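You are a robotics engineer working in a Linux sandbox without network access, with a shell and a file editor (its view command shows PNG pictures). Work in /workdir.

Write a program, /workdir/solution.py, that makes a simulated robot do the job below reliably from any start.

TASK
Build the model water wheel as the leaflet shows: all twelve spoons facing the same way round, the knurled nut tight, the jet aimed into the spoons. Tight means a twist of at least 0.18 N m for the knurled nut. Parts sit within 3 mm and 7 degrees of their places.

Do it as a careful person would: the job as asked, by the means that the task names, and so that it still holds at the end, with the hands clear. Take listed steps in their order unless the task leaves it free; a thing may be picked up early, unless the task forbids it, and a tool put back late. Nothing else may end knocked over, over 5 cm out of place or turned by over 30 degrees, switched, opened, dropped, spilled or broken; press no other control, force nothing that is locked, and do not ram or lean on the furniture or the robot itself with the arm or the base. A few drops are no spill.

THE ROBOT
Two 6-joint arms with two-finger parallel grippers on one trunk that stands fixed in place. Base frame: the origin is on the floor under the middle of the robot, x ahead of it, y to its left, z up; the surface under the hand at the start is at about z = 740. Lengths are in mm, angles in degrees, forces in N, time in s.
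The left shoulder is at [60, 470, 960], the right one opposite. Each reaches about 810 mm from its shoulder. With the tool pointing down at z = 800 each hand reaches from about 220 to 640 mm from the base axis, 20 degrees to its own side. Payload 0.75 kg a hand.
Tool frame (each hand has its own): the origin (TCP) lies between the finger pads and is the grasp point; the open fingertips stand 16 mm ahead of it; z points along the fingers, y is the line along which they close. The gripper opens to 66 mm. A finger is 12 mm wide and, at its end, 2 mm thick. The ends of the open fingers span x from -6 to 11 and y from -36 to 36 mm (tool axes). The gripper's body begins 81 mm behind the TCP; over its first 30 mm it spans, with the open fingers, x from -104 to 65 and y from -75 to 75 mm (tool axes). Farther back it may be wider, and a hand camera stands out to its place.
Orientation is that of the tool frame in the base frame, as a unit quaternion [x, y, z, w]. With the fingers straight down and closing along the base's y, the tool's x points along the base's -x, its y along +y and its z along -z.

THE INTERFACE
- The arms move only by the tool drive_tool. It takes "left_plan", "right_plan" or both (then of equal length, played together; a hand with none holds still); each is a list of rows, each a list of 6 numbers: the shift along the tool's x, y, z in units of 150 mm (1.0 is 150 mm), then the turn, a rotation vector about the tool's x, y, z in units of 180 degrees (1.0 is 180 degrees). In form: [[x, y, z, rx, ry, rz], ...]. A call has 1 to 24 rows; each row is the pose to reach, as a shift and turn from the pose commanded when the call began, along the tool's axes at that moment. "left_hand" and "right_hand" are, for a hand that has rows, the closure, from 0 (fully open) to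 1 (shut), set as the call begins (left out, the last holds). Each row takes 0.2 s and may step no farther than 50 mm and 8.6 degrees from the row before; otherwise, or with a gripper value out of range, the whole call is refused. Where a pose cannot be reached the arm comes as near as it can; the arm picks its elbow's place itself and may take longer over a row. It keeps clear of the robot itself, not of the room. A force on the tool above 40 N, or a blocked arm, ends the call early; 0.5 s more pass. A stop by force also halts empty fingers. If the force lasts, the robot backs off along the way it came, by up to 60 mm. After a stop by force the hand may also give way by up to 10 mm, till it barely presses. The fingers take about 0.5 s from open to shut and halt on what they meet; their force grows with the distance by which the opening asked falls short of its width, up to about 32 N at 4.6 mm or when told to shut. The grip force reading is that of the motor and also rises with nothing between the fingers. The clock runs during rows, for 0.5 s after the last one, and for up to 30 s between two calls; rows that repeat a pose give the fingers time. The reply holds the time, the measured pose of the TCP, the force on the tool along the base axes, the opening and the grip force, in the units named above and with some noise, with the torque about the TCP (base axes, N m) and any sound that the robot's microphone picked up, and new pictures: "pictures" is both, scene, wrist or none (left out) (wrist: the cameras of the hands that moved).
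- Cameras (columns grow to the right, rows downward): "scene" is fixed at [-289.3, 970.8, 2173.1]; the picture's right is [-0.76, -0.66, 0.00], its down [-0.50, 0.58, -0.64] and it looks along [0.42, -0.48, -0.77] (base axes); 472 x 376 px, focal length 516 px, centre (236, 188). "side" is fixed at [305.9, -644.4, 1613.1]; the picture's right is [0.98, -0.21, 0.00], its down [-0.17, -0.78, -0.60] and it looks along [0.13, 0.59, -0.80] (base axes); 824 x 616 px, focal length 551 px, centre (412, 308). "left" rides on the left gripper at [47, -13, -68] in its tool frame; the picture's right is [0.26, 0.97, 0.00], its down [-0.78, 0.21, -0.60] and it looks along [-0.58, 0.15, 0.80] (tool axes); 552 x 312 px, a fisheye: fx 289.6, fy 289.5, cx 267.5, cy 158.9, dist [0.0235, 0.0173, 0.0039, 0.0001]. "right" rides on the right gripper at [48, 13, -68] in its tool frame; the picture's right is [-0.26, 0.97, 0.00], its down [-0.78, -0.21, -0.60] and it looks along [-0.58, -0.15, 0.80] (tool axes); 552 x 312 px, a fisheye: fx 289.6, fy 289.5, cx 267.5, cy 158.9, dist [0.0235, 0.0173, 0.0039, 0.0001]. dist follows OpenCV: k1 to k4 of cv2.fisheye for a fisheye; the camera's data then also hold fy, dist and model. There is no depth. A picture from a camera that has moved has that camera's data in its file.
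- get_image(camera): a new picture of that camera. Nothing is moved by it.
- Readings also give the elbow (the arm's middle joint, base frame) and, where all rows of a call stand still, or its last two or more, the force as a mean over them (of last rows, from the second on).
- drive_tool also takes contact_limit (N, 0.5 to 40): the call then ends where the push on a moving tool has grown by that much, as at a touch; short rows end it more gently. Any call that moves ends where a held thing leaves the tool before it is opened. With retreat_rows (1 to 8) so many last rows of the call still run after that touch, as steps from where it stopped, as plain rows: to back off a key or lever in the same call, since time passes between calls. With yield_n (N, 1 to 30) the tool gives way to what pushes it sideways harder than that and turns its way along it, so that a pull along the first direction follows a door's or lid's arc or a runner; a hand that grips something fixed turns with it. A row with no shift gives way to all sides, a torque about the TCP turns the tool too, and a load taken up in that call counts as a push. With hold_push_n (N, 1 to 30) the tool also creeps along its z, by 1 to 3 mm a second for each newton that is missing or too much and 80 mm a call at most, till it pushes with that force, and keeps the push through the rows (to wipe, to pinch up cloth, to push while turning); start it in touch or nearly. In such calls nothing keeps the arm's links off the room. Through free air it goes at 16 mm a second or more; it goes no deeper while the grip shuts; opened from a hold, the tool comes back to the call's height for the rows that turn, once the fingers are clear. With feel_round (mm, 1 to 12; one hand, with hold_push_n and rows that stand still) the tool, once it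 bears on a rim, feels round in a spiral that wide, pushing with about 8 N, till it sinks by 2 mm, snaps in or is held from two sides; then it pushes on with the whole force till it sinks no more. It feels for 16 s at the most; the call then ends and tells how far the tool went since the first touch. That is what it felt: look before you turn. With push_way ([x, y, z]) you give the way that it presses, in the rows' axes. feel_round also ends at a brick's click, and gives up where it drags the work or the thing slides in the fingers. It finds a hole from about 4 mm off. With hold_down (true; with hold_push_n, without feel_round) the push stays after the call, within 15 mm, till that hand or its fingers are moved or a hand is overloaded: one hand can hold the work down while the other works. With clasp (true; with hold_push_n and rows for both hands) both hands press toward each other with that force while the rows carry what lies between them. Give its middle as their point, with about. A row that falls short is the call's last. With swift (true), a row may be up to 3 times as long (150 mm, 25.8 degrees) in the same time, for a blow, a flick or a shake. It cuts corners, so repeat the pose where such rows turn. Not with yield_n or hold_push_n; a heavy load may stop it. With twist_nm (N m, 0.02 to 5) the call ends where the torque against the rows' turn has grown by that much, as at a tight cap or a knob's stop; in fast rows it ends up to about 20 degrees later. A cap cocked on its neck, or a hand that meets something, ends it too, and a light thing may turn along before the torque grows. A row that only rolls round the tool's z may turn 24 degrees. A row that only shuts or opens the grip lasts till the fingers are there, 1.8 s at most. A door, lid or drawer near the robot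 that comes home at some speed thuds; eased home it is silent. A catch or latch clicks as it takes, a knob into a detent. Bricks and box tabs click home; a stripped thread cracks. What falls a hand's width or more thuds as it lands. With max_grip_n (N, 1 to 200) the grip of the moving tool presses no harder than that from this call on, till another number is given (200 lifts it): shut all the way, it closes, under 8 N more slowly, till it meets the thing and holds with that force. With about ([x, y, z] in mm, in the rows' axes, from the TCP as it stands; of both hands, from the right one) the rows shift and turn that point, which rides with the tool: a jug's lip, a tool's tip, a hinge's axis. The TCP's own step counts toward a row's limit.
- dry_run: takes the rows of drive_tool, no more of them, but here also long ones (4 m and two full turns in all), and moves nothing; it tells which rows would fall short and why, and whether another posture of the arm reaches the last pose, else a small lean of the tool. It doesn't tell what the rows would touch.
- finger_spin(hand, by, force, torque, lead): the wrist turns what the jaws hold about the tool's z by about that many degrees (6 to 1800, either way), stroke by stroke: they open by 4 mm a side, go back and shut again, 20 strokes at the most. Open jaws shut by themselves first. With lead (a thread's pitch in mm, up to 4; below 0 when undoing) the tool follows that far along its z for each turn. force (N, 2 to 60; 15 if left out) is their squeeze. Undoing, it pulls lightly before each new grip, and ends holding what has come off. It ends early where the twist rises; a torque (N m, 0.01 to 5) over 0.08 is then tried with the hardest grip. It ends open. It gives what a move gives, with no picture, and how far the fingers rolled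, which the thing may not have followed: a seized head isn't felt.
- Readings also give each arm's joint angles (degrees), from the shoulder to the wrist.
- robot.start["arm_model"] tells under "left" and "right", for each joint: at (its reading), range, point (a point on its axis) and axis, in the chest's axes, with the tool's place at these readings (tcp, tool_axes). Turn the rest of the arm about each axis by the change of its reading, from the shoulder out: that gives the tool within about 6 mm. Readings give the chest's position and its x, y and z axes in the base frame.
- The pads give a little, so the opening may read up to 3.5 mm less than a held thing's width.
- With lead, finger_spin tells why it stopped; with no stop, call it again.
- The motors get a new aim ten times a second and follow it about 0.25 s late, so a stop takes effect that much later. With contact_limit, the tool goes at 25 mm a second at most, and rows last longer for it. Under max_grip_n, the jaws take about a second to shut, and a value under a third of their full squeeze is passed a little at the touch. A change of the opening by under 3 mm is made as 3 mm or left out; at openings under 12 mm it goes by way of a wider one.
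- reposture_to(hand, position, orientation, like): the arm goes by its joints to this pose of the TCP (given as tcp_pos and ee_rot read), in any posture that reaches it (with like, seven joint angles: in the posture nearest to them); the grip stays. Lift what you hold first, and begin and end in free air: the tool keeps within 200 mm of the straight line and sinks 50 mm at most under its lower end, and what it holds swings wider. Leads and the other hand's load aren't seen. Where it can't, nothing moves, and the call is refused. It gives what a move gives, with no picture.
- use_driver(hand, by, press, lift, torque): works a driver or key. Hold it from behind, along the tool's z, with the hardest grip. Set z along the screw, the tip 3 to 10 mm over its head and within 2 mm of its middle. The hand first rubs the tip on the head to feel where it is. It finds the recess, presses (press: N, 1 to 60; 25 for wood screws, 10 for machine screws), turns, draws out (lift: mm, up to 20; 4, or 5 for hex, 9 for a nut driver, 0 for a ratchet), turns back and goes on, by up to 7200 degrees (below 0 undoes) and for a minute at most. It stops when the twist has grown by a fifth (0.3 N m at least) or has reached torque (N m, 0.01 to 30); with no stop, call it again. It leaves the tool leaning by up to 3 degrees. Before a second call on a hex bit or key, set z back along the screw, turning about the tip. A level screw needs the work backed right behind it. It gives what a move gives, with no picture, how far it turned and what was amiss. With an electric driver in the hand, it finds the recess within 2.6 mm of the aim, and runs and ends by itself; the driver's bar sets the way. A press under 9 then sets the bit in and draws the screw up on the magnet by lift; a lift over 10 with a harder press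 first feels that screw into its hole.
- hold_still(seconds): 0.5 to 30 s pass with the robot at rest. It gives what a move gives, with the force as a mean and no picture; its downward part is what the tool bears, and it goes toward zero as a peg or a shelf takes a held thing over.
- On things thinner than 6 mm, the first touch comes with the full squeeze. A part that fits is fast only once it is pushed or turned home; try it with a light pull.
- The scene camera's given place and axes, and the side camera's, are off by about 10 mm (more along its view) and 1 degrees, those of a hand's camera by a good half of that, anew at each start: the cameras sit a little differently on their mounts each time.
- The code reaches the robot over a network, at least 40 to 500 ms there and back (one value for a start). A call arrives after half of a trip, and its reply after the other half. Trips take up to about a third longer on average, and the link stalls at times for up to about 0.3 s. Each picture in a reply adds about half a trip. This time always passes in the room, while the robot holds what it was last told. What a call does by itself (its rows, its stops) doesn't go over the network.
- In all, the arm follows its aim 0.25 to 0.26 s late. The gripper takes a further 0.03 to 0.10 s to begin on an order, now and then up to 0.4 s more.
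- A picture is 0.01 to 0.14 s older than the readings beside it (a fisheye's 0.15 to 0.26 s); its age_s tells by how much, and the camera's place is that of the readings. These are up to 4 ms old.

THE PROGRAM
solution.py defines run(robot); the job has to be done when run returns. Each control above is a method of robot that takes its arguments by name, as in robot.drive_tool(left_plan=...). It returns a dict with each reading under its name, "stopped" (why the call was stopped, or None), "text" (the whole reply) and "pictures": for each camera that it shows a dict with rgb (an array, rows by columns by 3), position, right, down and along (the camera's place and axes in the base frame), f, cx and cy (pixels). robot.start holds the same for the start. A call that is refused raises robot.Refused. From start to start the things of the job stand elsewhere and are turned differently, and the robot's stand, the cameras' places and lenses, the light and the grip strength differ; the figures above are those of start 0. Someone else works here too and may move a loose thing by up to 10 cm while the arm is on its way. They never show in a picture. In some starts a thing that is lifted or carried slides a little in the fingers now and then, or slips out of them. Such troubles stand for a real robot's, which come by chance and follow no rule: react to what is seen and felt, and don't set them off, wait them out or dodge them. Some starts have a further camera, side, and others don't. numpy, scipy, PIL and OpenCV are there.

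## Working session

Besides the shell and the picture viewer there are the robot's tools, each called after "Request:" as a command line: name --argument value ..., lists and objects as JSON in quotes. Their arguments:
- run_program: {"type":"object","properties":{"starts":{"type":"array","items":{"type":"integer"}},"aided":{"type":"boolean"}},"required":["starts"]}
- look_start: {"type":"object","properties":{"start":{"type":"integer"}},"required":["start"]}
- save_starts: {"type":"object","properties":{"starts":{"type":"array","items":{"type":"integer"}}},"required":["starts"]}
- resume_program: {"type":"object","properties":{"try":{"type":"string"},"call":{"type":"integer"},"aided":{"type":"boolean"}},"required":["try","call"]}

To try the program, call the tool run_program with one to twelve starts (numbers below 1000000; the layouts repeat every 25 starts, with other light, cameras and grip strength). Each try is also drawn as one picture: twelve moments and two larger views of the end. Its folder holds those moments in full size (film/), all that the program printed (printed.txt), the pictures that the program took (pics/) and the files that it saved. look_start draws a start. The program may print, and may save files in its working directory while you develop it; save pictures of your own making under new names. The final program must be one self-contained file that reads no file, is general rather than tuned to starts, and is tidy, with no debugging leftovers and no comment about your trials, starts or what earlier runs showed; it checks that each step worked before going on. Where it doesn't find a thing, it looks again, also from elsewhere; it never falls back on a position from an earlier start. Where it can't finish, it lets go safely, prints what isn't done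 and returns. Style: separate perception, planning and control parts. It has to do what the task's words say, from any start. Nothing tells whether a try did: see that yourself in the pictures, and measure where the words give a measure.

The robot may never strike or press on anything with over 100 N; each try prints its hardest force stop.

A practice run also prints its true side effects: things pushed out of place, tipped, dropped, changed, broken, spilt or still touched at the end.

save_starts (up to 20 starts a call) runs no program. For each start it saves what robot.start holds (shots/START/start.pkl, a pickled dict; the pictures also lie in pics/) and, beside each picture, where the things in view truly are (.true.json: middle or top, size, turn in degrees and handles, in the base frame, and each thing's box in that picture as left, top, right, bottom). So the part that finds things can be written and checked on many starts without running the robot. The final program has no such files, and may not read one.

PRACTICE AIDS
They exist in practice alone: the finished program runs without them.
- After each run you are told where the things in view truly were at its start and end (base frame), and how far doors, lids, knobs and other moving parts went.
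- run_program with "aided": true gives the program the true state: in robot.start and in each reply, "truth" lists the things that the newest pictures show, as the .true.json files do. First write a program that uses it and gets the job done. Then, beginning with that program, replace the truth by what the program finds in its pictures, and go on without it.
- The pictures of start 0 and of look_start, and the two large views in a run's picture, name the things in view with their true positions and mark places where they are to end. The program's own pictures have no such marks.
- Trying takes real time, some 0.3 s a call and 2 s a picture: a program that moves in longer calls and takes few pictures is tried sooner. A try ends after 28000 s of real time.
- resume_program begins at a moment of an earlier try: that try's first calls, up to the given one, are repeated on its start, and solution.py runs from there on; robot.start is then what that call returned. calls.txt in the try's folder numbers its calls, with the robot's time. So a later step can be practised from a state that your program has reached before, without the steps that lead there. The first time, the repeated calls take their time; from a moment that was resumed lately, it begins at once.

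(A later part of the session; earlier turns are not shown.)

```bash
cd /workdir; sed -n 1,520p src/80_job.py
```

```text
# ----------------------------------------------------------------------------------------------------------------
# The job
# ----------------------------------------------------------------------------------------------------------------

ATTEMPTS = 10
TIGHT_TWIST, MOST_TURNS = 0.25, 7


class Job:
    """The steps of the leaflet. Each is checked, and tried again if it did not work."""

    def __init__(self, robot):
        self.crew = Crew(robot)
        self.arms, self.scene, self.planner = self.crew.arms, self.crew.scene, self.crew.planner
        self.missing, self.stand_home = {}, None

    def steps(self):
        def fitting(shape):
            return f'fit the {shape.name}', partial(self.fit, shape, 1)

        spoons = [(f'fit spoon {count}', partial(self.fit, SPOON, count)) for count in range(1, SLOTS + 1)]
        return [('find the parts', self.find_parts), ('set the stand within reach', self.set_stand), fitting(WASHER),
                fitting(HUB), *spoons, ('check the spoons', self.check_spoons), fitting(COVER), fitting(NUT),
                ('tighten the nut', self.tighten), fitting(PULLEY), fitting(NOZZLE),
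                ('take the hands away', self.clear_hands)]

    def persist(self, name, step):
        """Returns whether the step was done in the end."""
        trouble = None
        for attempt in range(ATTEMPTS):
            try:
                if trouble:
                    self.recover(trouble, afresh=attempt % 3 == 0)
                step()
                return True
            except Trouble as error:
                print(f'{name}: {error}')
                trouble = error
        return False

    def recover(self, trouble, afresh):
        """Frees the hands, and brings the scene up to date after some trouble. Afresh, a load is put down."""
        for arm in self.arms.values():
            if arm.load is not None and arm.gap < EMPTY_GAP:
                self.missing[arm.load.shape] = np.r_[arm.held()[0].centre[:2], TABLE + 20]
                arm.load = arm.grip = None
        for arm in self.arms.values():
            self.crew.withdraw(arm)
        if isinstance(trouble, Astray):
            if trouble.thing.base is None and trouble.thing.shape is not STAND:
                self.missing[trouble.thing.shape] = trouble.thing.centre
                self.scene.things[:] = self.scene.without(trouble.thing)
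            else:
                self.find_stand()
        for arm in self.arms.values():
            if arm.load is not None and (afresh or arm.load.merit < POOR_MERIT):
                self.crew.put_down(arm)

    def free_arm(self, point):
        """The empty hand that is nearest to a point, with the other out of its way."""
        arm = min((arm for arm in self.arms.values() if arm.load is None),
                  key=lambda arm: np.linalg.norm(point - SHOULDERS[arm.side]))
        self.crew.park(arm.mate)
        return arm

    def survey(self):
        for arm in self.arms.values():
            if arm.gap < FULL_GAP - 3:
                arm.set_gap(FULL_GAP)
        return self.crew.survey(self.arms[RIGHT]) + self.crew.survey(self.arms[LEFT])

    def find_parts(self):
        views = self.survey()
        self.scene.furnish(*read_surveys(views))
        self.stand_home = self.base_for(NOZZLE).place.copy()
        for shape in LOOKS:
            self.scene.things += find(views, shape, self.scene, SLOTS if shape is SPOON else 1)

    def set_stand(self):
        """Draws the stand a little nearer, if the hands could hardly get at its socket where it is."""
        stand = self.base_for(NOZZLE)
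        if self.planner.stand_shift(stand, self.stand_home) is not None:
            arm = self.free_arm(stand.place)
            self.look_at_base(arm, WASHER)
            move = self.planner.stand_shift(stand, self.stand_home)
            if move is not None:
                self.crew.draw_stand(arm, stand, move)
                self.look_at_base(arm, WASHER)

    def find_stand(self):
        stand = self.scene.all(STAND)[0]
        point = stand.place + 60 * UP
        views = self.crew.inspect(self.free_arm(point), point, 4, 240)
        self.scene.move(stand, find_landmark(views, STAND, stand.place[:2] + [[-260], [260]]).pose)
        self.stand_home = stand.place.copy()

    def search(self, shape, views, bounds=None):
        """Adds a part of a shape to the scene, if the views show one on the table or on the stand."""
        for raised in (0, 25, 50):
            found = find(views, shape, self.scene, 1, bounds, raised)
            self.scene.things += found
            if found:
                return True
        return False

    def search_near(self, shape, point):
        arm, views = self.free_arm(point), []
        for height, reach in ((180, 140), (270, 240)):
            views += self.crew.inspect(arm, point, 3, height)
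            if self.search(shape, views, point[:2] + [[-reach], [reach]]):
                return

    def base_for(self, shape):
        return self.scene.all(seat_of(shape).base)[0]

    def free_places(self, shape):
        """For each pose of a shape's seat, whether no part is in it."""
        places = (self.base_for(shape).pose @ seat_of(shape).poses)[:, :3, 3]
        return np.array([all(np.linalg.norm(place - part.place) > 8 for part in self.scene.seated(shape)) for place in places])

    def choose(self, shape):
        """A loose part of a shape, and its way. It is looked for where it went missing, or else everywhere."""
        if shape in self.missing:
            self.search_near(shape, self.missing.pop(shape))
        if not self.scene.loose(shape) and not self.search(shape, self.survey()):
            raise Trouble(f'no {shape.name} is to be seen')
        for part in self.planner.in_turn(self.scene.loose(shape)):
            way = self.planner.way_from_table(part, self.base_for(shape).pose @ seat_of(shape).poses)
            if way:
                return part, way
        part = self.scene.loose(shape)[0]
        self.crew.check_part(part, self.crew.inspect(self.free_arm(part.centre), part.centre, 3))
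        raise Trouble(f'the hands cannot get at the {shape.name}')

    def fetch(self, shape):
        """Takes up a part. Returns the views of its base that were taken for it."""
        part, way = self.choose(shape)
        base, poses, last = self.base_for(shape), seat_of(shape).poses, way.holds[-1]
        turned_ = shape is SPOON and self.turn_wheel_to(last)
        base_views = []
        if turned_ or shape is not SPOON or not self.scene.seated(SPOON):
            base_views = self.look_at_base(self.arms[last.side], shape)
        arm, goals = self.arms[way.holds[0].side], base.pose @ poses[self.free_places(shape)]
        for _ in OTHER:
            self.crew.park(arm.mate)
            views = self.crew.inspect(arm, part.centre, 2)
            self.crew.check_part(part, views)
            way = self.planner.way_from_table(part, goals, [arm.side])
            if way:
                self.crew.take(arm, part, way.holds[0], views)
                return base_views
            arm = arm.mate
            if not self.planner.way_from_table(part, goals, [arm.side]):
                break
        raise Trouble(f'the hands cannot get at the {shape.name}')

    def turn_wheel_to(self, hold):
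        """Turns the wheel till a hold can get at a free slot. Returns whether it had to be turned."""
        hub = self.base_for(SPOON)
        for count in range(4):
            turn = self.planner.wheel_turn(hold, hub.pose @ seat_of(SPOON).poses, self.free_places(SPOON))
            if not turn:
                break
            self.crew.turn_wheel(hub, turn * 360 // SLOTS)
        return count > 0

    def look_at_base(self, arm, shape):
        """Brings the place of a shape's seat up to date. Returns the views that were taken."""
        base, seat = self.base_for(shape), seat_of(shape)
        self.crew.park(arm.mate)
        views = self.crew.inspect(arm, apply(base.pose, seat.poses[:, :3, 3].mean(0) + seat.entry / 2 * UP), 2)
        self.crew.check_base(base, views)
        if shape is PULLEY:
            base.pose = refit_square(views, base, self.scene)
        return views

    def carrier(self):
        return next((arm for arm in self.arms.values() if arm.load is not None), None)

    def fit(self, shape, count):
        """Sees to it that so many parts of a shape are in their places."""
        while len(self.scene.seated(shape)) < count:
            if self.carrier():
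                self.crew.check_load(self.carrier(), self.carrier().look())
            base_views = [] if self.carrier() else self.fetch(shape)
            base, places = self.base_for(shape), seat_of(shape).poses[self.free_places(shape)]
            for _ in range(5):
                arm = self.carrier()
                grip = arm.grip._replace(pose=inverse(arm.load.pose))
                way = self.planner.way_from_hand(arm.side, shape, grip, base.pose @ places)
                if way is None:
                    self.crew.put_down(arm)
                    raise Trouble(f'the {shape.name} has to be taken anew')
                if len(way.holds) == 1:
                    break
                self.crew.pass_over(arm, way.holds[1])
            else:
                raise Trouble(f'the {shape.name} still lies wrongly in the hand')
            self.crew.park(arm.mate)
            place = places[self.planner.nearest_goal(arm.side, arm.joints, shape, grip, base.pose @ places)]
            self.crew.seat(arm, base, place, [view for view in base_views if view.calibration is arm.calibration])
            view = self.crew.release(arm, arm.grip.gap, picture=True)
            self.scene.things.append(Thing(shape, base.pose @ place, base))
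            self.check_seated(arm, self.scene.things[-1], place, view)

    def check_seated(self, arm, part, place, view):
        """Checks that a part is in its place, from more sides if one view does not show it. If not, it is loose."""
        base = part.base
        if not sits([view], part, place, self.scene):
            views = self.crew.inspect(arm, part.centre, 2)
            self.crew.check_base(base, views)
            if not sits(views, part, place, self.scene):
                part.base = None
                self.crew.check_part(part, views)
                raise Trouble(f'the {part.shape.name} is not in its place')

    def check_spoons(self):
        """Looks the wheel over; spoons that are not in their slots are fitted again."""
        self.fit(SPOON, SLOTS)
        hub = self.base_for(SPOON)
        views = self.crew.inspect(self.free_arm(hub.centre), hub.centre, 4, 190)
        self.crew.check_base(hub, views)
        slots = seat_of(SPOON).poses
        for spoon in self.scene.seated(SPOON):
            if not sits(views, spoon, min(slots, key=lambda slot: deviation(SPOON, hub.pose @ slot, spoon.pose)), self.scene):
                spoon.base = None
        if len(self.scene.seated(SPOON)) < SLOTS:
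            raise Trouble('a spoon is not in its slot')

    def tighten(self):
        """One hand holds the wheel by a spoon, and the other turns the nut till both feel the twist."""
        hub, nut = self.base_for(NUT), self.scene.seated(NUT)[0]
        plan = self.planner.tightening(nut)
        if plan is None:
            raise Trouble('the hands cannot both get at the wheel')
        stroke, spoon, grip = plan
        arm = self.arms[stroke.side]
        self.look_at_base(arm.mate, NUT)
        arm.mate.set_gap(grip.gap)
        self.crew.move(arm.mate, backed(spoon.pose @ grip.pose))
        self.crew.reach(arm.mate, spoon.pose @ grip.pose)
        self.crew.shut(arm.mate, grip)
        self.crew.check_base(hub, self.crew.inspect(arm, nut.place, 2, 130))

        def tools():
            return [shift(nut.place) @ rz(turn) @ stroke.grip.pose for turn in stroke.headings]

        arm.set_gap(stroke.grip.gap)
        self.crew.move(arm, backed(tools()[0]))
        self.crew.reach(arm, tools()[0])
        twists, idle, sweep = [], 0, np.ptp(stroke.headings)
        for _ in range(MOST_TURNS * 360 // sweep):
            self.crew.shut(arm, stroke.grip, GENTLE_SQUEEZE + 3 * max(idle // 180 - 1, 0))
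            tight = self.turn_nut(arm, tools(), nut.place, twists)
            arm.set_gap(stroke.grip.gap)
            if tight:
                gap = self.check_nut(nut, arm.go_straight(backed(arm.pose), pace=5, picture=True), 0)
                break
            gap = self.check_nut(nut, arm.go_along(tools()[::-1], picture=True), PITCH * sweep / 360)
            idle += sweep * (gap < 0.8)
        self.crew.release(arm.mate, grip.gap)
        if not tight or gap > 2:
            raise Trouble('the nut is not tight on the cover')

    def turn_nut(self, arm, tools, centre, twists):
        """Makes one stroke, a little at a time, and notes the twists. It ends when the nut has felt tight twice."""
        for first in range(1, len(tools), 4):
            arm.go_along([shift(-0.7 * UP) @ tool for tool in tools[first:first + 4]], free=False)
            both = arm.twist_about(centre), -arm.mate.twist_about(centre)
            twists.append(min(np.mean(both), min(both) + 0.06))
            if len(twists) > 1 and min(twists[-2:]) > TIGHT_TWIST:
                return True
        return False

    def check_nut(self, nut, view, sunk):
        """Sees where the nut is after it should have sunk by so much. Returns how far it is above the cover."""
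        hub, lowest = nut.base, DRUM_TOP + COVER_TOP + NUT_HEIGHT / 2
        nut.pose = hub.pose @ shift(0, 0, max(apply(inverse(hub.pose), nut.place)[2] - sunk, lowest))
        laden, others = self.scene.laden(hub), self.scene.without(hub, *self.scene.borne_by(hub))
        self.scene.move(hub, align([view], laden, AXLE_SD, NARROW, others).pose)
        nut.pose = refit([view], nut, np.array([0.3, 0.3, 1.5, 0.3, 0.3, 0.3]), self.scene.things).pose
        return apply(inverse(hub.pose), nut.place)[2] - lowest

    def clear_hands(self):
        for arm in self.arms.values():
            if arm.load is not None:
                self.crew.put_down(arm)
        for arm in self.arms.values():
            self.crew.park(arm)


def run(robot):
    job = Job(robot)
    steps = job.steps()
    for index, (name, step) in enumerate(steps):
        if not job.persist(name, step):
            print('Not done:', ', '.join(name for name, _ in steps[index:-1]))
            job.persist(*steps[-1])
            return
    print('The water wheel is built.')
```

```bash
cd /workdir; cat src/75_crew.py src/70_arm.py
```

```text
# ----------------------------------------------------------------------------------------------------------------
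# Control: what the two arms do with parts
# ----------------------------------------------------------------------------------------------------------------

EMPTY_GAP = 2.5
GENTLE_SQUEEZE, FULL_SQUEEZE = 10, 200


class Crew:
    """Both arms, and what they know of the scene."""

    def __init__(self, robot):
        self.arms = {side: Arm(robot, side) for side in OTHER}
        for side, arm in self.arms.items():
            arm.mate = self.arms[OTHER[side]]
        self.scene = Scene()
        self.planner = Planner(self.scene, {side: arm.calibration for side, arm in self.arms.items()})

    def obstacles(self, arm):
        return self.scene.things + arm.mate.things()

    def move(self, arm, pose, picture=False):
        """Goes to a pose through free air."""
        if not arm.sure:
            arm.rebase()
        goal = arm.calibration.joints(pose)
        route = plan_route(self.scene, arm, goal, self.obstacles(arm)) if joint_room(goal) > -1 else None
        if route is None:
            raise Trouble(f'the {arm.side} arm finds no free way')
        return arm.go_by(route, picture)

    def park(self, arm):
        pose = shift(330, -450 * INWARD[arm.side], 980) @ pointing(0, 0, 0)
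        if np.linalg.norm((arm.pose - pose)[:3, 3]) > 30:
            self.move(arm, pose)

    def survey(self, arm):
        self.park(arm.mate)
        return [self.move(arm, pose, picture=True) for pose in survey_poses(arm.calibration)]

    def inspect(self, arm, point, count, height=150):
        """Views of a point from different sides."""
        if arm.load is None and arm.gap < FULL_GAP - 3:
            arm.set_gap(FULL_GAP)
        poses = viewpoints(self.scene, arm, point, height, count, self.obstacles(arm))
        if not poses:
            raise Trouble(f'the {arm.side} arm finds no place to look from')
        return [self.move(arm, pose, picture=True) for pose in poses]

    def check_base(self, base, views, laden=True):
        """Moves the stand or the hub to where the views have it."""
        found = refit_base(views, base, self.scene, laden and base.shape is HUB)
        if found is None:
            raise Astray(base, f'the {base.shape.name} is not where it was')
        self.scene.move(base, found.pose)

    def check_part(self, part, views):
        """Moves a loose part to where the views have it."""
        found = refit_loose(views, part, self.scene)
        if min(found.merit, merit(views[-1:], found, self.scene.without(part), 2) + 0.2) < FAIR_MERIT:
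            raise Astray(part, f'the {part.shape.name} is not where it was')
        part.pose = found.pose

    def check_load(self, arm, view):
        """Sees how a part lies in the hand. Returns whether that is still as its grip has it."""
        shape = arm.load.shape
        if arm.gap < EMPTY_GAP:
            raise Trouble(f'the {shape.name} is not in the hand')
        found = refit_held(view, shape, arm.grip, self.obstacles(arm))
        arm.load.merit = found.merit
        if found.merit < POOR_MERIT:
            raise Trouble(f'the {shape.name} cannot be made out in the hand')
        arm.load.pose = inverse(view.tool) @ found.pose
        distance, angle = deviation(shape, arm.load.pose, inverse(arm.grip.pose))
        if distance < 4.5 and angle < 9:
            return True
        width = arm.grip.width if abs(arm.gap - arm.grip.width) < 5 else round(arm.gap)
        arm.grip = Grip(inverse(arm.load.pose), width, opening_for(width), 0.0)
        return False

    def reach(self, arm, goal):
        """Brings the open fingers from their stand-off to a pose."""
        arm.go_straight(backed(goal, 0.3))
        arm.go_straight(goal, pace=3)
        for _ in range(2):
            if np.linalg.norm(step_between(arm.pose, goal)[:3]) > 0.9:
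                arm.go_straight(goal, free=False)
        if np.linalg.norm(step_between(arm.pose, goal)[:3]) > 4:
            raise Trouble(f'something is in the way of the {arm.side} hand')

    def shut(self, arm, grip, squeeze=FULL_SQUEEZE):
        arm.set_gap(0, max_grip_n=squeeze)
        if arm.gap < max(EMPTY_GAP, grip.width - 10):
            raise Trouble(f'the {arm.side} hand did not get hold')

    def grasp(self, arm, part, hold):
        self.reach(arm, arrival(part, hold))
        self.shut(arm, hold.grip)
        arm.load, arm.grip = Thing(part.shape, inverse(hold.grip.pose)), hold.grip

    def release(self, arm, gap, picture=False):
        arm.load = arm.grip = None
        arm.set_gap(gap, max_grip_n=FULL_SQUEEZE)
        return arm.go_straight(backed(arm.pose), pace=5, picture=picture)

    def withdraw(self, arm):
        """Takes an empty hand back from what it is close to."""
        if arm.load is None and self.scene.room(apply(arm.pose, arm.points()), self.obstacles(arm)).min() < ROUTE_ROOM:
            self.release(arm, opening_for(arm.gap) if arm.closure == 1 else arm.gap)

    def take(self, arm, part, hold, views):
        """Takes up a loose part, of which there are some views."""
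        arm.set_gap(hold.grip.gap)
        self.check_part(part, views + [self.move(arm, backed(arrival(part, hold)), picture=True)])
        if np.linalg.norm(step_between(arm.pose, backed(arrival(part, hold))) / [1, 1, 1, 2, 2, 2]) > 8:
            raise Trouble(f'the {part.shape.name} lies otherwise than it seemed')
        self.grasp(arm, part, hold)
        self.scene.things.remove(part)
        self.check_load(arm, arm.go_straight(shift(0, 0, LIFT) @ arm.pose, pace=5, picture=True))

    def pass_over(self, giver, hold):
        """Hands the load to the other arm, and gets out of its way; unless that sees it facing the other way."""
        taker, shape = giver.mate, giver.load.shape
        taker.set_gap(min(hold.grip.gap + 16, FULL_GAP))
        if not self.check_load(giver, self.move(giver, hold.meeting @ inverse(giver.load.pose), picture=True)):
            raise Trouble(f'the {shape.name} has slid in the hand')
        part = giver.held()[0]
        views = [self.move(taker, backed(arrival(part, hold), 2), picture=True)]
        views[0].blinds = hand_things(giver.pose, giver.gap)
        part, reversed_ = refit_either_way(views, part, OFFERED_SD, ())
        if reversed_ and part.merit > FAIR_MERIT:
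            giver.load.pose = giver.load.pose @ TELLTALES[shape][0]
            giver.grip = giver.grip._replace(pose=inverse(giver.load.pose))
            return
        taker.set_gap(hold.grip.gap)
        views.append(taker.go_straight(backed(arrival(part, hold)), picture=True))
        views[1].blinds = views[0].blinds
        part = refit(views, part, SEATED_SD, ())
        if part.merit < FAIR_MERIT:
            raise Trouble(f'the {taker.side} hand cannot make out the {shape.name}')
        self.grasp(taker, part, hold)
        self.release(giver, giver.grip.gap)
        self.park(giver)
        self.check_load(taker, taker.look())

    def lower(self, arm, goal, entry):
        """Lowers the load from just over its entry to a pose, wriggling where it catches. Returns if it got there."""
        def tool(height, x=0.0, y=0.0):
            return shift(x, y, height) @ goal @ rz(4 * x * y / max(np.hypot(x, y), 0.1)) @ inverse(arm.load.pose)

        def above(height):
            return (arm.pose @ arm.load.pose - goal)[2, 3] > height

        arm.go_straight(tool(entry + 2), pace=2)
        for height in np.linspace(entry - 4, -2, int(entry / 9) + 2):
            arm.go_straight(tool(height), pace=2, free=False)
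            least = max(height + 2.5, 1.8)
            for radius in (0.8, 1.5, 2.2):
                if above(least):
                    arm.go_along([tool(height, *point) for point in circle(radius, 12)] + [tool(height)], free=False)
            if above(least):
                return False
        return True

    def seat(self, arm, base, place, views):
        """Puts the load down into a place on the base, of which there are some views, and keeps hold of it."""
        shape, entry = arm.load.shape, seat_of(arm.load.shape).entry

        def tool(height):
            return shift(0, 0, height) @ base.pose @ place @ inverse(arm.load.pose)

        for height, go in ((HOVER, partial(self.move, arm)), (5, partial(arm.go_straight, pace=3))):
            views = views + [go(tool(entry + height), picture=True)]
            if not self.check_load(arm, views[-1]):
                raise Trouble(f'the {shape.name} has slid in the hand')
            self.check_base(base, views, laden=shape is not SPOON)
        try:
            if not self.lower(arm, base.pose @ place, entry):
                raise Trouble(f'the {shape.name} does not go into its place')
        except Trouble:
            rise = (tool(entry + HOVER) - arm.pose)[2, 3]
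            arm.go_straight(shift(0, 0, rise) @ arm.pose, pace=4, free=False)
            raise

    def put_down(self, arm):
        """Lays the load on a free spot, and leaves it to the scene."""
        pose = self.planner.resting_pose(arm.side, arm.load, arm.points())
        if pose is None:
            raise Trouble(f'there is no room to put the {arm.load.shape.name} down')
        self.move(arm, shift(0, 0, 40) @ pose)
        for height in range(32, -9, -4):
            arm.go_straight(shift(0, 0, height) @ pose, pace=2, free=False)
            if (arm.pose - pose)[2, 3] > height + 3:
                break
        part = arm.held()[0]
        self.release(arm, arm.grip.gap)
        self.scene.things.append(part)

    def turn_wheel(self, hub, angle):
        """Turns the wheel by its sleeve, anticlockwise by an angle or by as much of it as one stroke allows."""
        things = self.scene.without(hub)
        strokes = [self.planner.stroke(side, SLEEVE_GRIPS, hub.pose, things, abs(angle)) for side in OTHER]
        if not any(strokes):
            raise Trouble('no hand can turn the wheel')
        stroke = min(filter(None, strokes), key=lambda item: item.cost)
        arm, headings = self.arms[stroke.side], stroke.headings[::-1 if angle > 0 else 1]
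        self.park(arm.mate)
        before = hub.pose
        self.check_base(hub, self.inspect(arm, hub.centre, 2))
        frame = shift(hub.place) @ shift(-before[:3, 3]) @ before
        tools = [frame @ rz(turn) @ stroke.grip.pose for turn in headings]
        arm.set_gap(stroke.grip.gap)
        self.move(arm, backed(tools[0]))
        self.reach(arm, tools[0])
        self.shut(arm, stroke.grip, GENTLE_SQUEEZE)
        arm.go_along(tools[1:], free=False)
        self.scene.move(hub, hub.pose @ rz(headings[-1] - headings[0]))
        self.release(arm, stroke.grip.gap)

    def draw_stand(self, arm, stand, move):
        """Slides the bare stand by its axle."""
        grip = AXLE_GRIPS[self.planner.pick_costs(arm.side, stand, AXLE_GRIPS).argmin()]
        arm.set_gap(grip.gap)
        self.move(arm, backed(stand.pose @ grip.pose))
        self.reach(arm, stand.pose @ grip.pose)
        self.shut(arm, grip)
        start = aim = arm.pose
        for _ in range(4):
            rest = (move - (arm.pose - start)[:3, 3]) * [1, 1, 0]
            if np.linalg.norm(rest) > 3:
                aim = shift(0.9 * rest) @ aim
                arm.go_straight(aim, pace=2, free=False)
        arm.go_straight(arm.pose, free=False)
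        stand.pose = shift((arm.pose - start)[:3, 3] * [1, 1, 0]) @ stand.pose
        self.release(arm, grip.gap)
# ----------------------------------------------------------------------------------------------------------------
# Control
# ----------------------------------------------------------------------------------------------------------------

ROW_UNITS = np.array([150.0, 150.0, 150.0, 180.0, 180.0, 180.0])
MOST_ROWS = 24


class Arm:
    """Leads one arm, with allowance for the sag and the friction of its joints.

    mate is the other arm. load is what the hand holds, in the tool's frame, and grip is the grip by which it does.
    """

    def __init__(self, robot, side):
        self.robot, self.side = robot, side
        self.read(robot.start)
        picture = robot.start['pictures'][side]
        camera = shift(picture['position'])
        camera[:3, :3] = Rotation.from_matrix(np.c_[picture['right'], picture['down'], picture['along']]).as_matrix()
        self.calibration = Calibration(side, inverse(self.reading) @ camera)
        self.command, self.sure = self.reading, False
        self.trims = np.zeros((2, 6))
        self.closure = 0.0
        self.mate = self.load = self.grip = None

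    def read(self, reply):
        self.reading = shift(reply[self.side + '_tcp_pos'])
        self.reading[:3, :3] = Rotation.from_quat(reply[self.side + '_ee_rot']).as_matrix()
        self.joints = solve_joints(self.side, self.reading)
        self.gap = reply[self.side + '_finger_gap']
        self.force = np.array(reply[self.side + '_contact_force'])
        self.torque = np.array(reply[self.side + '_ft_torque'])

    def ask(self, control, **arguments):
        try:
            reply = control(**arguments)
        except self.robot.Refused as refusal:
            raise Trouble(f'the robot refused a move of the {self.side} arm: {refusal}') from refusal
        self.read(reply)
        self.mate.read(reply)
        return reply

    @property
    def pose(self):
        return self.calibration.tool(self.joints)

    def twist_about(self, point):
        """The torque (N m) on the hand about the upright axis through a point."""
        return (self.torque + cross(self.pose[:3, 3] - point, self.force) / 1000)[2]

    def points(self):
        """Points of the hand and of what it holds, in the tool's frame."""
        points = hand_points(self.gap)
        return points if self.load is None else np.r_[points, apply(self.load.pose, self.load.shape.outline)]

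    def held(self):
        return [] if self.load is None else [Thing(self.load.shape, self.pose @ self.load.pose)]

    def things(self):
        """The arm and what it holds, as things to keep clear of."""
        frames = self.calibration.frames(self.joints)
        return hand_things(frames[-1], self.gap) + [Thing(ARM_LINK, frames[3] @ shift(0, 0, -FOREARM))] + self.held()

    def band(self, joints):
        return np.array(sag_and_friction(self.side, joints, 0.0 if self.load is None else self.load.shape.mass)) + self.trims

    def rebase(self):
        """Commands the pose at which the arm stands, so that the command is known. Only in free air."""
        joints = self.joints - self.band(self.joints)[0]
        pose, sign = tool_pose(self.side, joints), INWARD[self.side]
        like = np.insert(joints * [sign, 1, 1, sign, 1, sign], 2, 0.0)
        self.ask(self.robot.reposture_to, hand=self.side, position=pose[:3, 3].tolist(), like=like.tolist(),
                 orientation=Rotation.from_matrix(pose[:3, :3]).as_quat().tolist())
        self.command, self.sure = pose, True

    def play(self, poses, **options):
        """Commands poses, one to a row, with more rows between those that are too far apart."""
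        rows, before = [], self.command
        for pose in poses:
            step = step_between(before, pose)
            rows += poses_between(before, pose, int(max(np.linalg.norm(step[:3]) / 47, np.linalg.norm(step[3:]) / 8.3)) + 1)
            before = pose
        *firsts, last = np.array_split(rows, -(-len(rows) // MOST_ROWS))
        for part in firsts:
            self.call(part)
        return self.call(last, **options)

    def call(self, rows, **options):
        plan = [(step_between(self.command, row) / ROW_UNITS).tolist() for row in rows]
        reply = self.ask(self.robot.drive_tool, **{self.side + '_plan': plan, self.side + '_hand': self.closure}, **options)
        self.command = rows[-1]
        if reply['stopped']:
            self.command, self.sure = self.reading, False
            raise Trouble(f'the {self.side} arm was stopped: {reply["stopped"]}')
        return reply

    def follow(self, aims, free=True, picture=False):
        """Leads the joints through aims, one to a row, and lets them come to rest. It learns from free moves."""
        commands, before, push = [], self.joints, np.zeros(6)
        for aim in aims:
            push = np.clip(push + (aim - before) / 0.02, -1, 1)
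            sag, friction = self.band(aim)
            commands.append(aim - sag + push * friction)
            before = aim
        commands += [commands[-1]] * 2 + [aims[-1] - sag]
        reply = self.play([tool_pose(self.side, joints) for joints in commands], pictures='wrist' if picture else 'none')
        if free:
            miss = np.clip(self.joints - aims[-1], -0.3, 0.3) * (abs(push) == 1)
            self.trims += 0.12 * np.array([miss, -miss * push])
        return self.view_of(reply) if picture else None

    def go_by(self, route, picture=False):
        """Goes through free air, straight in the joints from one end of a leg to the next."""
        aims, before = [], self.joints
        for joints in route:
            length = travel(before, joints)
            if length > 1 or joints is route[-1]:
                turn = np.linalg.norm(step_between(tool_pose(self.side, before), tool_pose(self.side, joints))[3:])
                count = int(max(length / 34, turn / 7, abs(joints - before).max() / 7.5)) + 2
                shares = np.interp(np.arange(1, count + 1), [0, 1, count - 1, count], [0, 0.5, count - 1.5, count - 1]) / (count - 1)
                aims += list(before + np.outer(shares, joints - before))
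                before = joints
        return self.follow(aims, picture=picture)

    def go_along(self, poses, free=True, picture=False):
        """Leads the tool through poses, one to a row."""
        aims = np.array([self.calibration.joints(pose) for pose in poses])
        if joint_room(aims).min() < -2:
            raise Trouble(f'the {self.side} arm cannot reach that')
        return self.follow([self.joints + 0.02 * np.clip((aims[0] - self.joints) / 0.02, -1, 1), *aims], free, picture)

    def go_straight(self, pose, pace=8.0, free=True, picture=False):
        """Goes to a pose in a straight line, by so many mm a row."""
        step = step_between(self.pose, pose)
        count = int(max(np.linalg.norm(step[:3]), 3 * np.linalg.norm(step[3:])) / pace) + 1
        return self.go_along(poses_between(self.pose, pose, count), free, picture)

    def set_gap(self, gap, **options):
        self.closure = float(np.clip(1 - gap / FULL_GAP, 0, 1))
        self.call([self.command] * 2, **options)

    def view_of(self, reply):
        view = View(reply['pictures'][self.side], self.calibration, self.joints, self.gap)
        view.blinds = self.held() + self.mate.things()
        return view

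    def look(self):
        self.ask(self.robot.hold_still, seconds=0.5)
        return self.view_of(self.robot.get_image(camera=self.side))
```

```bash
cd /workdir; cat src/62_grips.py src/64_plan.py
```

```text
# ----------------------------------------------------------------------------------------------------------------
# Planning: grips and seats
# ----------------------------------------------------------------------------------------------------------------

PINCH = np.array([3.6, 0.0, 15.15])

# pose is that of the tool in the part's frame; gap is how far the fingers open to come and to go.
Grip = namedtuple('Grip', 'pose width gap cost')

# Where room is tight, the hand may come tilted or to one side of its grip: the part gives way as the fingers shut.
STRAIGHT = np.eye(4)
ASKEW = [turn_about(PINCH - 2 * UP, rx(tilt)) @ shift(0, aside, 0)
         for tilt, aside in itertools.product((0, -15, 15, -30, 30), (0, -1.5, 1.5, -3, 3))]

# A part goes down into its seat from so high (entry) above one of the poses, which are in the frame of the base.
Seat = namedtuple('Seat', 'base poses entry')


def opening_for(width):
    return float(np.clip(width + 9, 14, FULL_GAP))


def pinches(frame, width, leans, depths, cost=0.0):
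    """Grips that close along the frame's y, with the fingertips so deep beyond its origin."""
    return [Grip(frame @ ry(lean) @ rz(roll) @ shift(UP * depth - PINCH), width, opening_for(width),
                 cost + (wrap(lean, 180) / 60) ** 2 + 0.2 * (max(depths) - depth))
            for lean, roll, depth in itertools.product(leans, (0, 180), depths)]


def round_pinches(height, width, leans, depths, step=20, cost=0.0):
    return [grip for yaw in range(0, 360, step)
            for grip in pinches(shift(0, 0, height) @ rz(yaw) @ rx(180), width, leans, depths, cost)]


# Grips to turn the nut, to turn the hub by its sleeve, and to draw the stand by its axle; each in that thing's frame.
NUT_GRIPS = pinches(rx(180), 44.8, range(0, 41, 10), (1.5,))
SLEEVE_GRIPS = pinches(shift(0, 0, 44) @ rx(180), 23.6, range(0, 41, 10), (3.0,))
AXLE_GRIPS = round_pinches(55, 11.8, (15, 30), (3.0,))


def spoon_grips():
    grips, leans = [], range(-45, 46, 15)
    for x in (4, 9, 14, 20, 26, 32, 37):
        cost = ((x - 26) / 35) ** 2
        for turn in (90, 270):
            grips += pinches(shift(x, 0, 0) @ rx(turn), STEM_HEIGHT, leans, (2.5, 0.5), cost)
        for turn in (0, 180):
            grips += pinches(shift(x, 0, 0) @ rx(turn), 12 if x == 4 else STEM_WIDTH, leans, (2.5, -2.0), cost)
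    return grips


def nozzle_grips():
    return (pinches(shift(0, 0, 16) @ rx(180), 25, range(0, 360, 10), (5.0, -3.0))
            + pinches(shift(0, 0, 6.4) @ rx(90), 44.8, range(0, 360, 20), (3.0,), 0.5)
            + [grip for yaw in (0, 90) for grip in pinches(shift(0, 0, -10) @ rz(yaw), 18.1, range(-100, 101, 20), (2.0,), 0.5)])


def approach_points(gap):
    """Points of the hand, and of the way of its fingertips as it comes."""
    tips = FINGER_RINGS[0] - UP * np.arange(5, 36, 5)[:, None, None]
    return np.concatenate([hand_points(gap)] + [apply(pose, tips[:, :4].reshape(-1, 3)) for pose in finger_poses(gap)])


@cache
def grips_of(shape):
    """The grips of a shape in which the hand meets it with the fingertips alone."""
    upright, any_way = range(0, 61, 15), range(0, 181, 15)
    grips = {WASHER: lambda: round_pinches(0, 40, any_way, (2.0, 0.0)),
             NUT: lambda: round_pinches(0, 44.8, any_way, (3.0, 0.5)),
             PULLEY: lambda: round_pinches(0, 54, any_way, (5.0,)),
             COVER: lambda: round_pinches(10, 47.6, upright, (2.5, 0.0)),
             HUB: lambda: round_pinches(60, 16.5, upright, (4.0,), 90) + round_pinches(44, 23.6, upright, (3.0,), cost=1.0),
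             SPOON: spoon_grips, NOZZLE: nozzle_grips}[shape]()
    return [grip for grip in grips if shape.distances(apply(grip.pose, approach_points(grip.gap))).min() > 2
            and shape.distances(apply(grip.pose, finger_points(grip.width))).min() > -0.7]


@cache
def seat_of(shape):
    def level(height, step, flips=(0, 180)):
        return np.array([shift(0, 0, height) @ rz(yaw) @ rx(flip) for yaw in range(0, 360, step) for flip in flips])

    slots = [rz(360 / SLOTS * k) @ shift(ROOT_RADIUS, 0, SLOT_FLOOR + STEM_HEIGHT / 2) for k in range(SLOTS)]
    return {WASHER: Seat(STAND, level(BOSS_TOP + WASHER_HEIGHT / 2, 15), AXLE_TOP - BOSS_TOP),
            HUB: Seat(STAND, level(BOSS_TOP + WASHER_HEIGHT, 15, [0]), AXLE_TOP - BOSS_TOP - WASHER_HEIGHT),
            SPOON: Seat(HUB, np.array(slots), DRUM_TOP - SLOT_FLOOR),
            COVER: Seat(HUB, level(DRUM_TOP, 15, [0]), HUB_TOP - DRUM_TOP),
            NUT: Seat(HUB, level(THREAD_START + NUT_HEIGHT / 2, 15), HUB_TOP - THREAD_START),
            PULLEY: Seat(HUB, level(THREAD_TOP + PULLEY_HEIGHT / 2, 90), HUB_TOP - THREAD_TOP),
            NOZZLE: Seat(STAND, np.array([shift(*SOCKET, SOCKET_TOP) @ rz(-90)]), PEG_LENGTH)}[shape]


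def root_cost(grip):
    """How far a grip of a spoon is from one that leaves the root free, and in the camera's sight."""
    tip, along = apply(grip.pose, PINCH), grip.pose[:3, 2]
    if not (19 < tip[0] < 41 and tip[2] < 4.5 and along[2] < -0.6):
        return np.inf
    return ((tip[0] - 26) / 7) ** 2 + 0.5 * max(tip[2] + 1, 0) + 10 * max(along[0] + 0.15, 0) + 12 * (grip.pose[0, 0] > 0)
# ----------------------------------------------------------------------------------------------------------------
# Planning: which hand takes a part how, and passes it on where
# ----------------------------------------------------------------------------------------------------------------

OTHER = {LEFT: RIGHT, RIGHT: LEFT}
STAND_OFF, LIFT, HOVER = 30.0, 30.0, 14.0
PASS_COST, SHORTLIST = 4.0, 24
LEAST_ROOM, TIGHT_ROOM = 1.8, 0.3
MOST_DRAW = 42.0

# Where hands may meet: the cost, x and y from the axle, and the height over the table.
MEETING_PLACES = ((0, -90, 170, 90), (0.3, -90, 170, 130), (0.6, -130, 110, 130), (1, -120, -150, 130), (1.5, -130, 0, 170))
ALL_TURNS = np.array([nudge(np.r_[0, 0, 0, turn])
                      for turn in Rotation.random(1500, np.random.default_rng(0)).as_rotvec(degrees=True)])

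# A hand and its grip; meeting is the pose at which it gets the part from the other hand.
Hold = namedtuple('Hold', 'side grip meeting askew', defaults=(None, STRAIGHT))
Way = namedtuple('Way', 'cost holds')
Stroke = namedtuple('Stroke', 'cost side grip headings')


def backed(tool, times=1):
    return tool @ shift(0, 0, -times * STAND_OFF)


def arrival(part, hold):
    """The pose of the tool at which the fingers shut on a part."""
    return part.pose @ hold.grip.pose @ hold.askew


def reach_costs(calibration, *poses):
    """The cost of postures; each of the sets of poses has to be within reach."""
    joints = [calibration.rough_joints(some) for some in poses]
    room = np.min([joint_room(some) for some in joints], 0)
    elbow, twist = np.nan_to_num(joints[0][..., 2]), np.nan_to_num(joints[0][..., 3])
    costs = 3 * np.exp(-np.maximum(room, 0) / 7) + 2 * np.exp((LEAST_JOINTS[2] - elbow) / 25) + (twist / 90) ** 2
    return np.where(room > 2, costs, np.inf)


def squeeze_costs(room, least=LEAST_ROOM):
    return np.where(room > least, 4 * np.exp((least - np.maximum(room, least)) / 1.5), np.inf)


@cache
def swept_points(width, gap):
    return np.r_[approach_points(gap), finger_points(width)].astype(np.float32)


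# Where room is tight, the sloping backs of the fingers may rub by so much, for each of the swept points.
RUB = np.clip(abs(swept_points(0, 0)[:, 1]) - 1.4, 0, 2.5) * (swept_points(0, 0)[:, 2] > 0)


def grip_points(grips):
    """For each grip, the points (in the part's frame) that the hand takes up as it comes and shuts."""
    return np.array([apply(grip.pose, swept_points(grip.width, grip.gap)) for grip in grips], np.float32)


@cache
def askew_grips(shape):
    """For each way of coming askew, the grips of a shape as the hand then comes, with what that costs."""
    found = []
    for askew in ASKEW:
        grips = [grip._replace(pose=grip.pose @ askew) for grip in grips_of(shape)]
        room = shape.distances(grip_points([grip._replace(width=grip.gap) for grip in grips])).min(1)
        extras = squeeze_costs(room, TIGHT_ROOM) + np.linalg.norm(step_of(askew)[3:]) / 20
        found.append([grip._replace(cost=grip.cost + extra) for grip, extra in zip(grips, extras)])
    return found


def shortlist(costs, count=SHORTLIST):
    return [k for k in np.argsort(costs)[:count] if np.isfinite(costs[k])]


def cheapest(ways):
    return sorted(ways, key=lambda way: way.cost)


def pair_costs(grip, others):
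    """How hard it is for two hands to have a part at once, the one by this grip and the other by each of those."""
    costs = np.full(len(others), np.inf)
    apart = [k for k, other in enumerate(others) if angle_between(grip.pose[:3, 2], other.pose[:3, 2]) > 55]
    if apart:
        hand = hand_things(grip.pose, grip.gap) + hand_things(grip.pose, grip.width)[1:]
        costs[apart] = squeeze_costs(distances_to(hand, grip_points([others[k] for k in apart])).min(1), 2.0)
    return costs


def joined(heads, tails):
    """For each way of one hold, the best of the tails to which it can pass the part."""
    found = []
    for side in OTHER:
        own = [way for way in heads if way.holds[0].side == side]
        fitting = [way for way in tails if way.holds[0].side != side][:SHORTLIST]
        if own and fitting:
            costs = np.array([tail.cost + pair_costs(tail.holds[0].grip, [way.holds[0].grip for way in own]) for tail in fitting])
            found += [Way(way.cost + PASS_COST + costs[best, k], way.holds + fitting[best].holds)
                      for k, (way, best) in enumerate(zip(own, costs.argmin(0))) if np.isfinite(costs[best, k])]
    return cheapest(found)


class Planner:
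    """Finds the ways by which parts get from where they are into their seats."""

    def __init__(self, scene, calibrations):
        self.scene, self.calibrations = scene, calibrations

    def room_costs(self, poses, grips, things, least=LEAST_ROOM, rub=0.0):
        """For the hand with each grip on the part at each pose. It may come close to what is under it."""
        if not len(grips):
            return np.zeros(0)
        room = self.scene.room(apply_each(poses, grip_points(grips)) + 1.3 * UP, things)
        return squeeze_costs((room + rub).min(1), least)

    def pick_costs(self, side, part, grips, tight=False):
        tools = part.pose @ np.array([grip.pose for grip in grips])
        costs = reach_costs(self.calibrations[side], tools, backed(tools), shift(0, 0, LIFT) @ tools)
        costs += [grip.cost for grip in grips] + 2 * (1 + tools[:, 2, 2]) + 12 * tight * abs(tools[:, 2, 1])
        costs[tools[:, 2, 2] > -0.4] = np.inf
        some = np.flatnonzero(np.isfinite(costs))
        costs[some] += self.room_costs(part.pose, [grips[k] for k in some], self.scene.without(part),
                                       *((TIGHT_ROOM, RUB) if tight else ()))
        return costs

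    def picks(self, part, sides, tight):
        """The ways of one hold by which a part can be taken from where it lies, with good room or tight."""
        grips, ways = grips_of(part.shape), []
        for side in sides:
            costs = np.array([self.pick_costs(side, part, some, True) for some in askew_grips(part.shape)]
                             if tight else [self.pick_costs(side, part, grips)])
            ways += [Way(cost, (Hold(side, grip, askew=ASKEW[k]),))
                     for grip, cost, k in zip(grips, costs.min(0), costs.argmin(0)) if np.isfinite(cost)]
        return cheapest(ways)

    def in_turn(self, parts):
        """Some loose parts, the easiest to take first, and those last on which another lies."""
        def cost(part):
            above = apply(part.pose, part.shape.outline) + np.multiply.outer([4, 9, 16, 25], UP)[:, None]
            covered = distances_to([other for other in parts if other is not part], above).min() < 0.5
            return min([way.cost for way in self.picks(part, OTHER, False)], default=50) + 100 * covered
        return sorted(parts, key=cost)

    def goal_costs(self, side, shape, grips, goals):
        """For each goal and grip, the cost of the arm's postures while it seats the part."""
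        tools = goals[:, None] @ np.array([grip.pose for grip in grips])
        hovering = shift(0, 0, seat_of(shape).entry + HOVER) @ tools
        costs = reach_costs(self.calibrations[side], tools, hovering, backed(tools))
        costs[tools[..., 2, 2] > -0.45] = np.inf
        camera_low = np.maximum(-tools[..., 2, 0], 0)
        costs += [root_cost(grip) for grip in grips] if shape is SPOON else 8 * camera_low
        some = np.isfinite(costs)
        costs[some] += np.maximum(0, 12 - self.scene.off_leaflet(apply_each(tools[some], PALM.corners)).min(-1))
        return costs

    def nearest_goal(self, side, joints, shape, grip, goals):
        """The number of the goal that suits a grip, and the arm's present joints, best."""
        lengths = travel(joints, self.calibrations[side].rough_joints(goals @ grip.pose))
        return np.argmin(self.goal_costs(side, shape, [grip], goals)[:, 0] + np.nan_to_num(lengths) / 250)

    def seated(self, ways, shape, goals, things, least=LEAST_ROOM):
        """Those of some ways of one hold that can end in a seat (taken or not), with that added to their costs."""
        found, things = [], [thing for thing in things if thing not in self.scene.seated(shape)]
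        for side in OTHER:
            own = [way for way in ways if way.holds[0].side == side]
            if own:
                costs = self.goal_costs(side, shape, [way.holds[0].grip for way in own], goals)
                best, costs = costs.argmin(0), costs.min(0)
                some = np.flatnonzero(np.isfinite(costs))
                costs[some] += self.room_costs(goals[best[some]], [own[k].holds[0].grip for k in some], things, least)
                found += [Way(way.cost + cost, way.holds) for way, cost in zip(own, costs) if np.isfinite(cost)]
        return cheapest(found)

    def meeting(self, shape, grips, things):
        """The cost of the best pose of a part at which the hands can have it by these grips (by side), and the pose."""
        stand = self.scene.all(STAND)[0]
        middle = np.mean([apply(grip.pose, PINCH) for grip in grips.values()], 0)
        points = np.concatenate([apply(grip.pose, hand_points(grip.gap)) for grip in grips.values()] + [shape.outline])
        best = (np.inf, None)
        for extra, x, y, height in MEETING_PLACES:
            if extra < best[0] - 1:
                place = shift(max(stand.place[0] + x, 340), stand.place[1] + y, TABLE + height)
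                poses = place @ ALL_TURNS @ shift(-middle)
                costs = extra + sum(reach_costs(self.calibrations[side], poses @ grip.pose, poses @ backed(grip.pose, 2))
                                    for side, grip in grips.items())
                some = np.array(shortlist(costs, 16), int)
                for k in some[self.scene.room(apply_each(poses[some], points), things).min(1) > ROUTE_ROOM][:1]:
                    best = min(best, (costs[k], poses[k]), key=lambda item: item[0])
        return best

    def met(self, way, shape, things):
        """The way with a place for each of its passes."""
        cost, holds = way.cost, way.holds[:1]
        for giver, taker in zip(way.holds, way.holds[1:]):
            extra, pose = self.meeting(shape, {giver.side: giver.grip, taker.side: taker.grip}, things)
            cost, holds = cost + 0.5 * extra, holds + (taker._replace(meeting=pose),)
        return Way(cost, holds)

    def way(self, shape, firsts, goals, things, least=LEAST_ROOM):
        """The best way from one of the first holds to one of the goals, with up to two passes; or None."""
        found, tails = self.seated(firsts, shape, goals, things, least)[:1], None
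        spare = [Way(grip.cost, (Hold(side, grip),)) for side in OTHER for grip in grips_of(shape)]
        for passes in (1, 2):
            if not firsts or found and found[0].cost < firsts[0].cost + passes * (PASS_COST + 2):
                break
            tails = self.seated(spare, shape, goals, things) if tails is None else joined(spare, tails)
            met = (self.met(way, shape, things) for way in joined(firsts, tails)[:SHORTLIST])
            found = cheapest(found + list(itertools.islice((way for way in met if np.isfinite(way.cost)), 3)))
        return found[0] if found else None

    def way_from_table(self, part, goals, sides=tuple(OTHER)):
        things = self.scene.without(part)
        ways = (self.way(part.shape, self.picks(part, sides, tight), goals, things) for tight in (False, True))
        return next(filter(None, ways), None)

    def way_from_hand(self, side, shape, grip, goals):
        return self.way(shape, [Way(0.0, (Hold(side, grip),))], goals, self.scene.things, least=-1.0)

    def stroke(self, side, grips, frame, things, most):
        """The grip, and the headings from first to last, of a long clockwise turn of a frame about its z; or None."""
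        step, calibration = 5, self.calibrations[side]
        headings = np.arange(720, 0, -step)
        turns = frame @ np.array([rz(angle) for angle in headings[:360 // step]])
        found = []
        for grip in grips:
            joints = calibration.rough_joints(turns @ grip.pose)
            costs = reach_costs(calibration, turns @ grip.pose, turns @ backed(grip.pose))
            free = (joint_room(joints) > 6) & (abs(joints - np.roll(joints, 1, 0)).max(1) < 3 * step)
            free[free] = self.scene.room(apply_each(turns[free] @ grip.pose, hand_points(grip.gap)), things).min(1) > 9
            costs[~free] = np.inf
            for count in range(7, most // step + 2, 6):
                means = np.lib.stride_tricks.sliding_window_view(np.tile(costs, 2), count).mean(1)[:len(turns)]
                first = means.argmin()
                found.append(Stroke(means[first] + grip.cost - count * step / 30, side, grip, headings[first:first + count]))
        return min((stroke for stroke in found if np.isfinite(stroke.cost)), key=lambda stroke: stroke.cost, default=None)

    def wheel_turn(self, hold, slots, free):
        """By how many slots the wheel should be turned (anticlockwise), for a hold to get at its free slots."""
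        costs = self.goal_costs(hold.side, SPOON, [hold.grip], slots)[:, 0]
        handy = costs < costs.min() + 1.2
        if handy[free].any():
            return 0
        return max(range(-SLOTS // 2, SLOTS // 2), key=lambda count: (handy & np.roll(free, count)).sum() - abs(count) / 9)

    def steadyings(self, side):
        """The best grips by which a hand can keep the wheel from turning, each with its cost and its spoon."""
        grips = pinches(shift(32, 0, 0) @ rx(180), STEM_WIDTH, (-45, -55), (1.0,))
        found = []
        for spoon in self.scene.seated(SPOON):
            tools = spoon.pose @ np.array([grip.pose for grip in grips])
            costs = (reach_costs(self.calibrations[side], tools, backed(tools))
                     + self.room_costs(spoon.pose, grips, self.scene.without(spoon)))
            found += [(cost, spoon, grip) for cost, grip in zip(costs, grips) if np.isfinite(cost)]
        return sorted(found, key=lambda item: item[0])[:12]

    def tightening(self, nut):
        """The best stroke to turn the nut, with the spoon and the grip by which the other hand holds; or None."""
        found = []
        for side in OTHER:
            for cost, spoon, grip in self.steadyings(OTHER[side]):
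                holder = hand_things(spoon.pose @ grip.pose, grip.gap)
                stroke = self.stroke(side, NUT_GRIPS, shift(nut.place), holder, 120)
                found += [(stroke.cost + 0.4 * cost, stroke, spoon, grip)] if stroke else []
        return min(found, key=lambda item: item[0])[1:] if found else None

    def stand_shift(self, stand, home):
        """The shift of the stand, not far from its home, after which a hand will get at the socket; None if none helps."""
        ways = [Way(0.0, (Hold(side, grip),)) for side in OTHER for grip in grips_of(NOZZLE)]

        def cost(move):
            pose = shift(move) @ stand.pose
            wheel = Thing(WHEEL, pose @ seat_of(HUB).poses[0])
            found = self.seated(ways, NOZZLE, pose @ seat_of(NOZZLE).poses, [stand.at(pose), wheel], TIGHT_ROOM)
            return found[0].cost if found else np.inf

        moves = [home + apply(rz(veer), [-MOST_DRAW, 0, 0]) - stand.place for veer in range(-20, 21, 10)]
        moves = [move for move in moves if np.linalg.norm(move) < MOST_DRAW + 5
                 and distances_to(self.scene.without(stand), apply(stand.pose, STAND.outline) + move).min() > 2]
        best = min(moves, key=cost, default=None)
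        return best if moves and cost(np.zeros(3)) > cost(best) + 3 else None

    def resting_pose(self, side, load, points):
        """A pose of the tool at which its load lies low on a free, flat spot; or None. The points are those of both."""
        disc = np.concatenate([np.c_[circle(share * (load.shape.radius + 20)), np.zeros(24)] for share in (0, 0.4, 0.7, 1)])
        spots = np.mgrid[250:620:20, -560:560:20, TABLE:TABLE + MAT + 1:MAT].reshape(3, -1).T
        room = self.scene.room(spots[:, None] + disc + 6 * UP, self.scene.things)
        spots = spots[(abs(room - 6) < 2).all(1)]
        turns = ALL_TURNS[ALL_TURNS[:, 2, 2] < -0.4] @ shift(-load.centre)
        lows = apply_each(turns, points)[..., 2].min(1)
        handy = SHOULDERS[side] + [380, 100 * INWARD[side], 0]
        for spot in sorted(spots, key=lambda point: np.linalg.norm((point - handy)[:2]))[:40]:
            poses = np.array([shift(spot - low * UP) for low in lows]) @ turns
            for k in shortlist(reach_costs(self.calibrations[side], poses, backed(poses)) - lows / 2, 8):
                if self.scene.room(apply(poses[k], points) + 4 * UP, self.scene.things).min() > 2:
                    return poses[k]
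        return None
```

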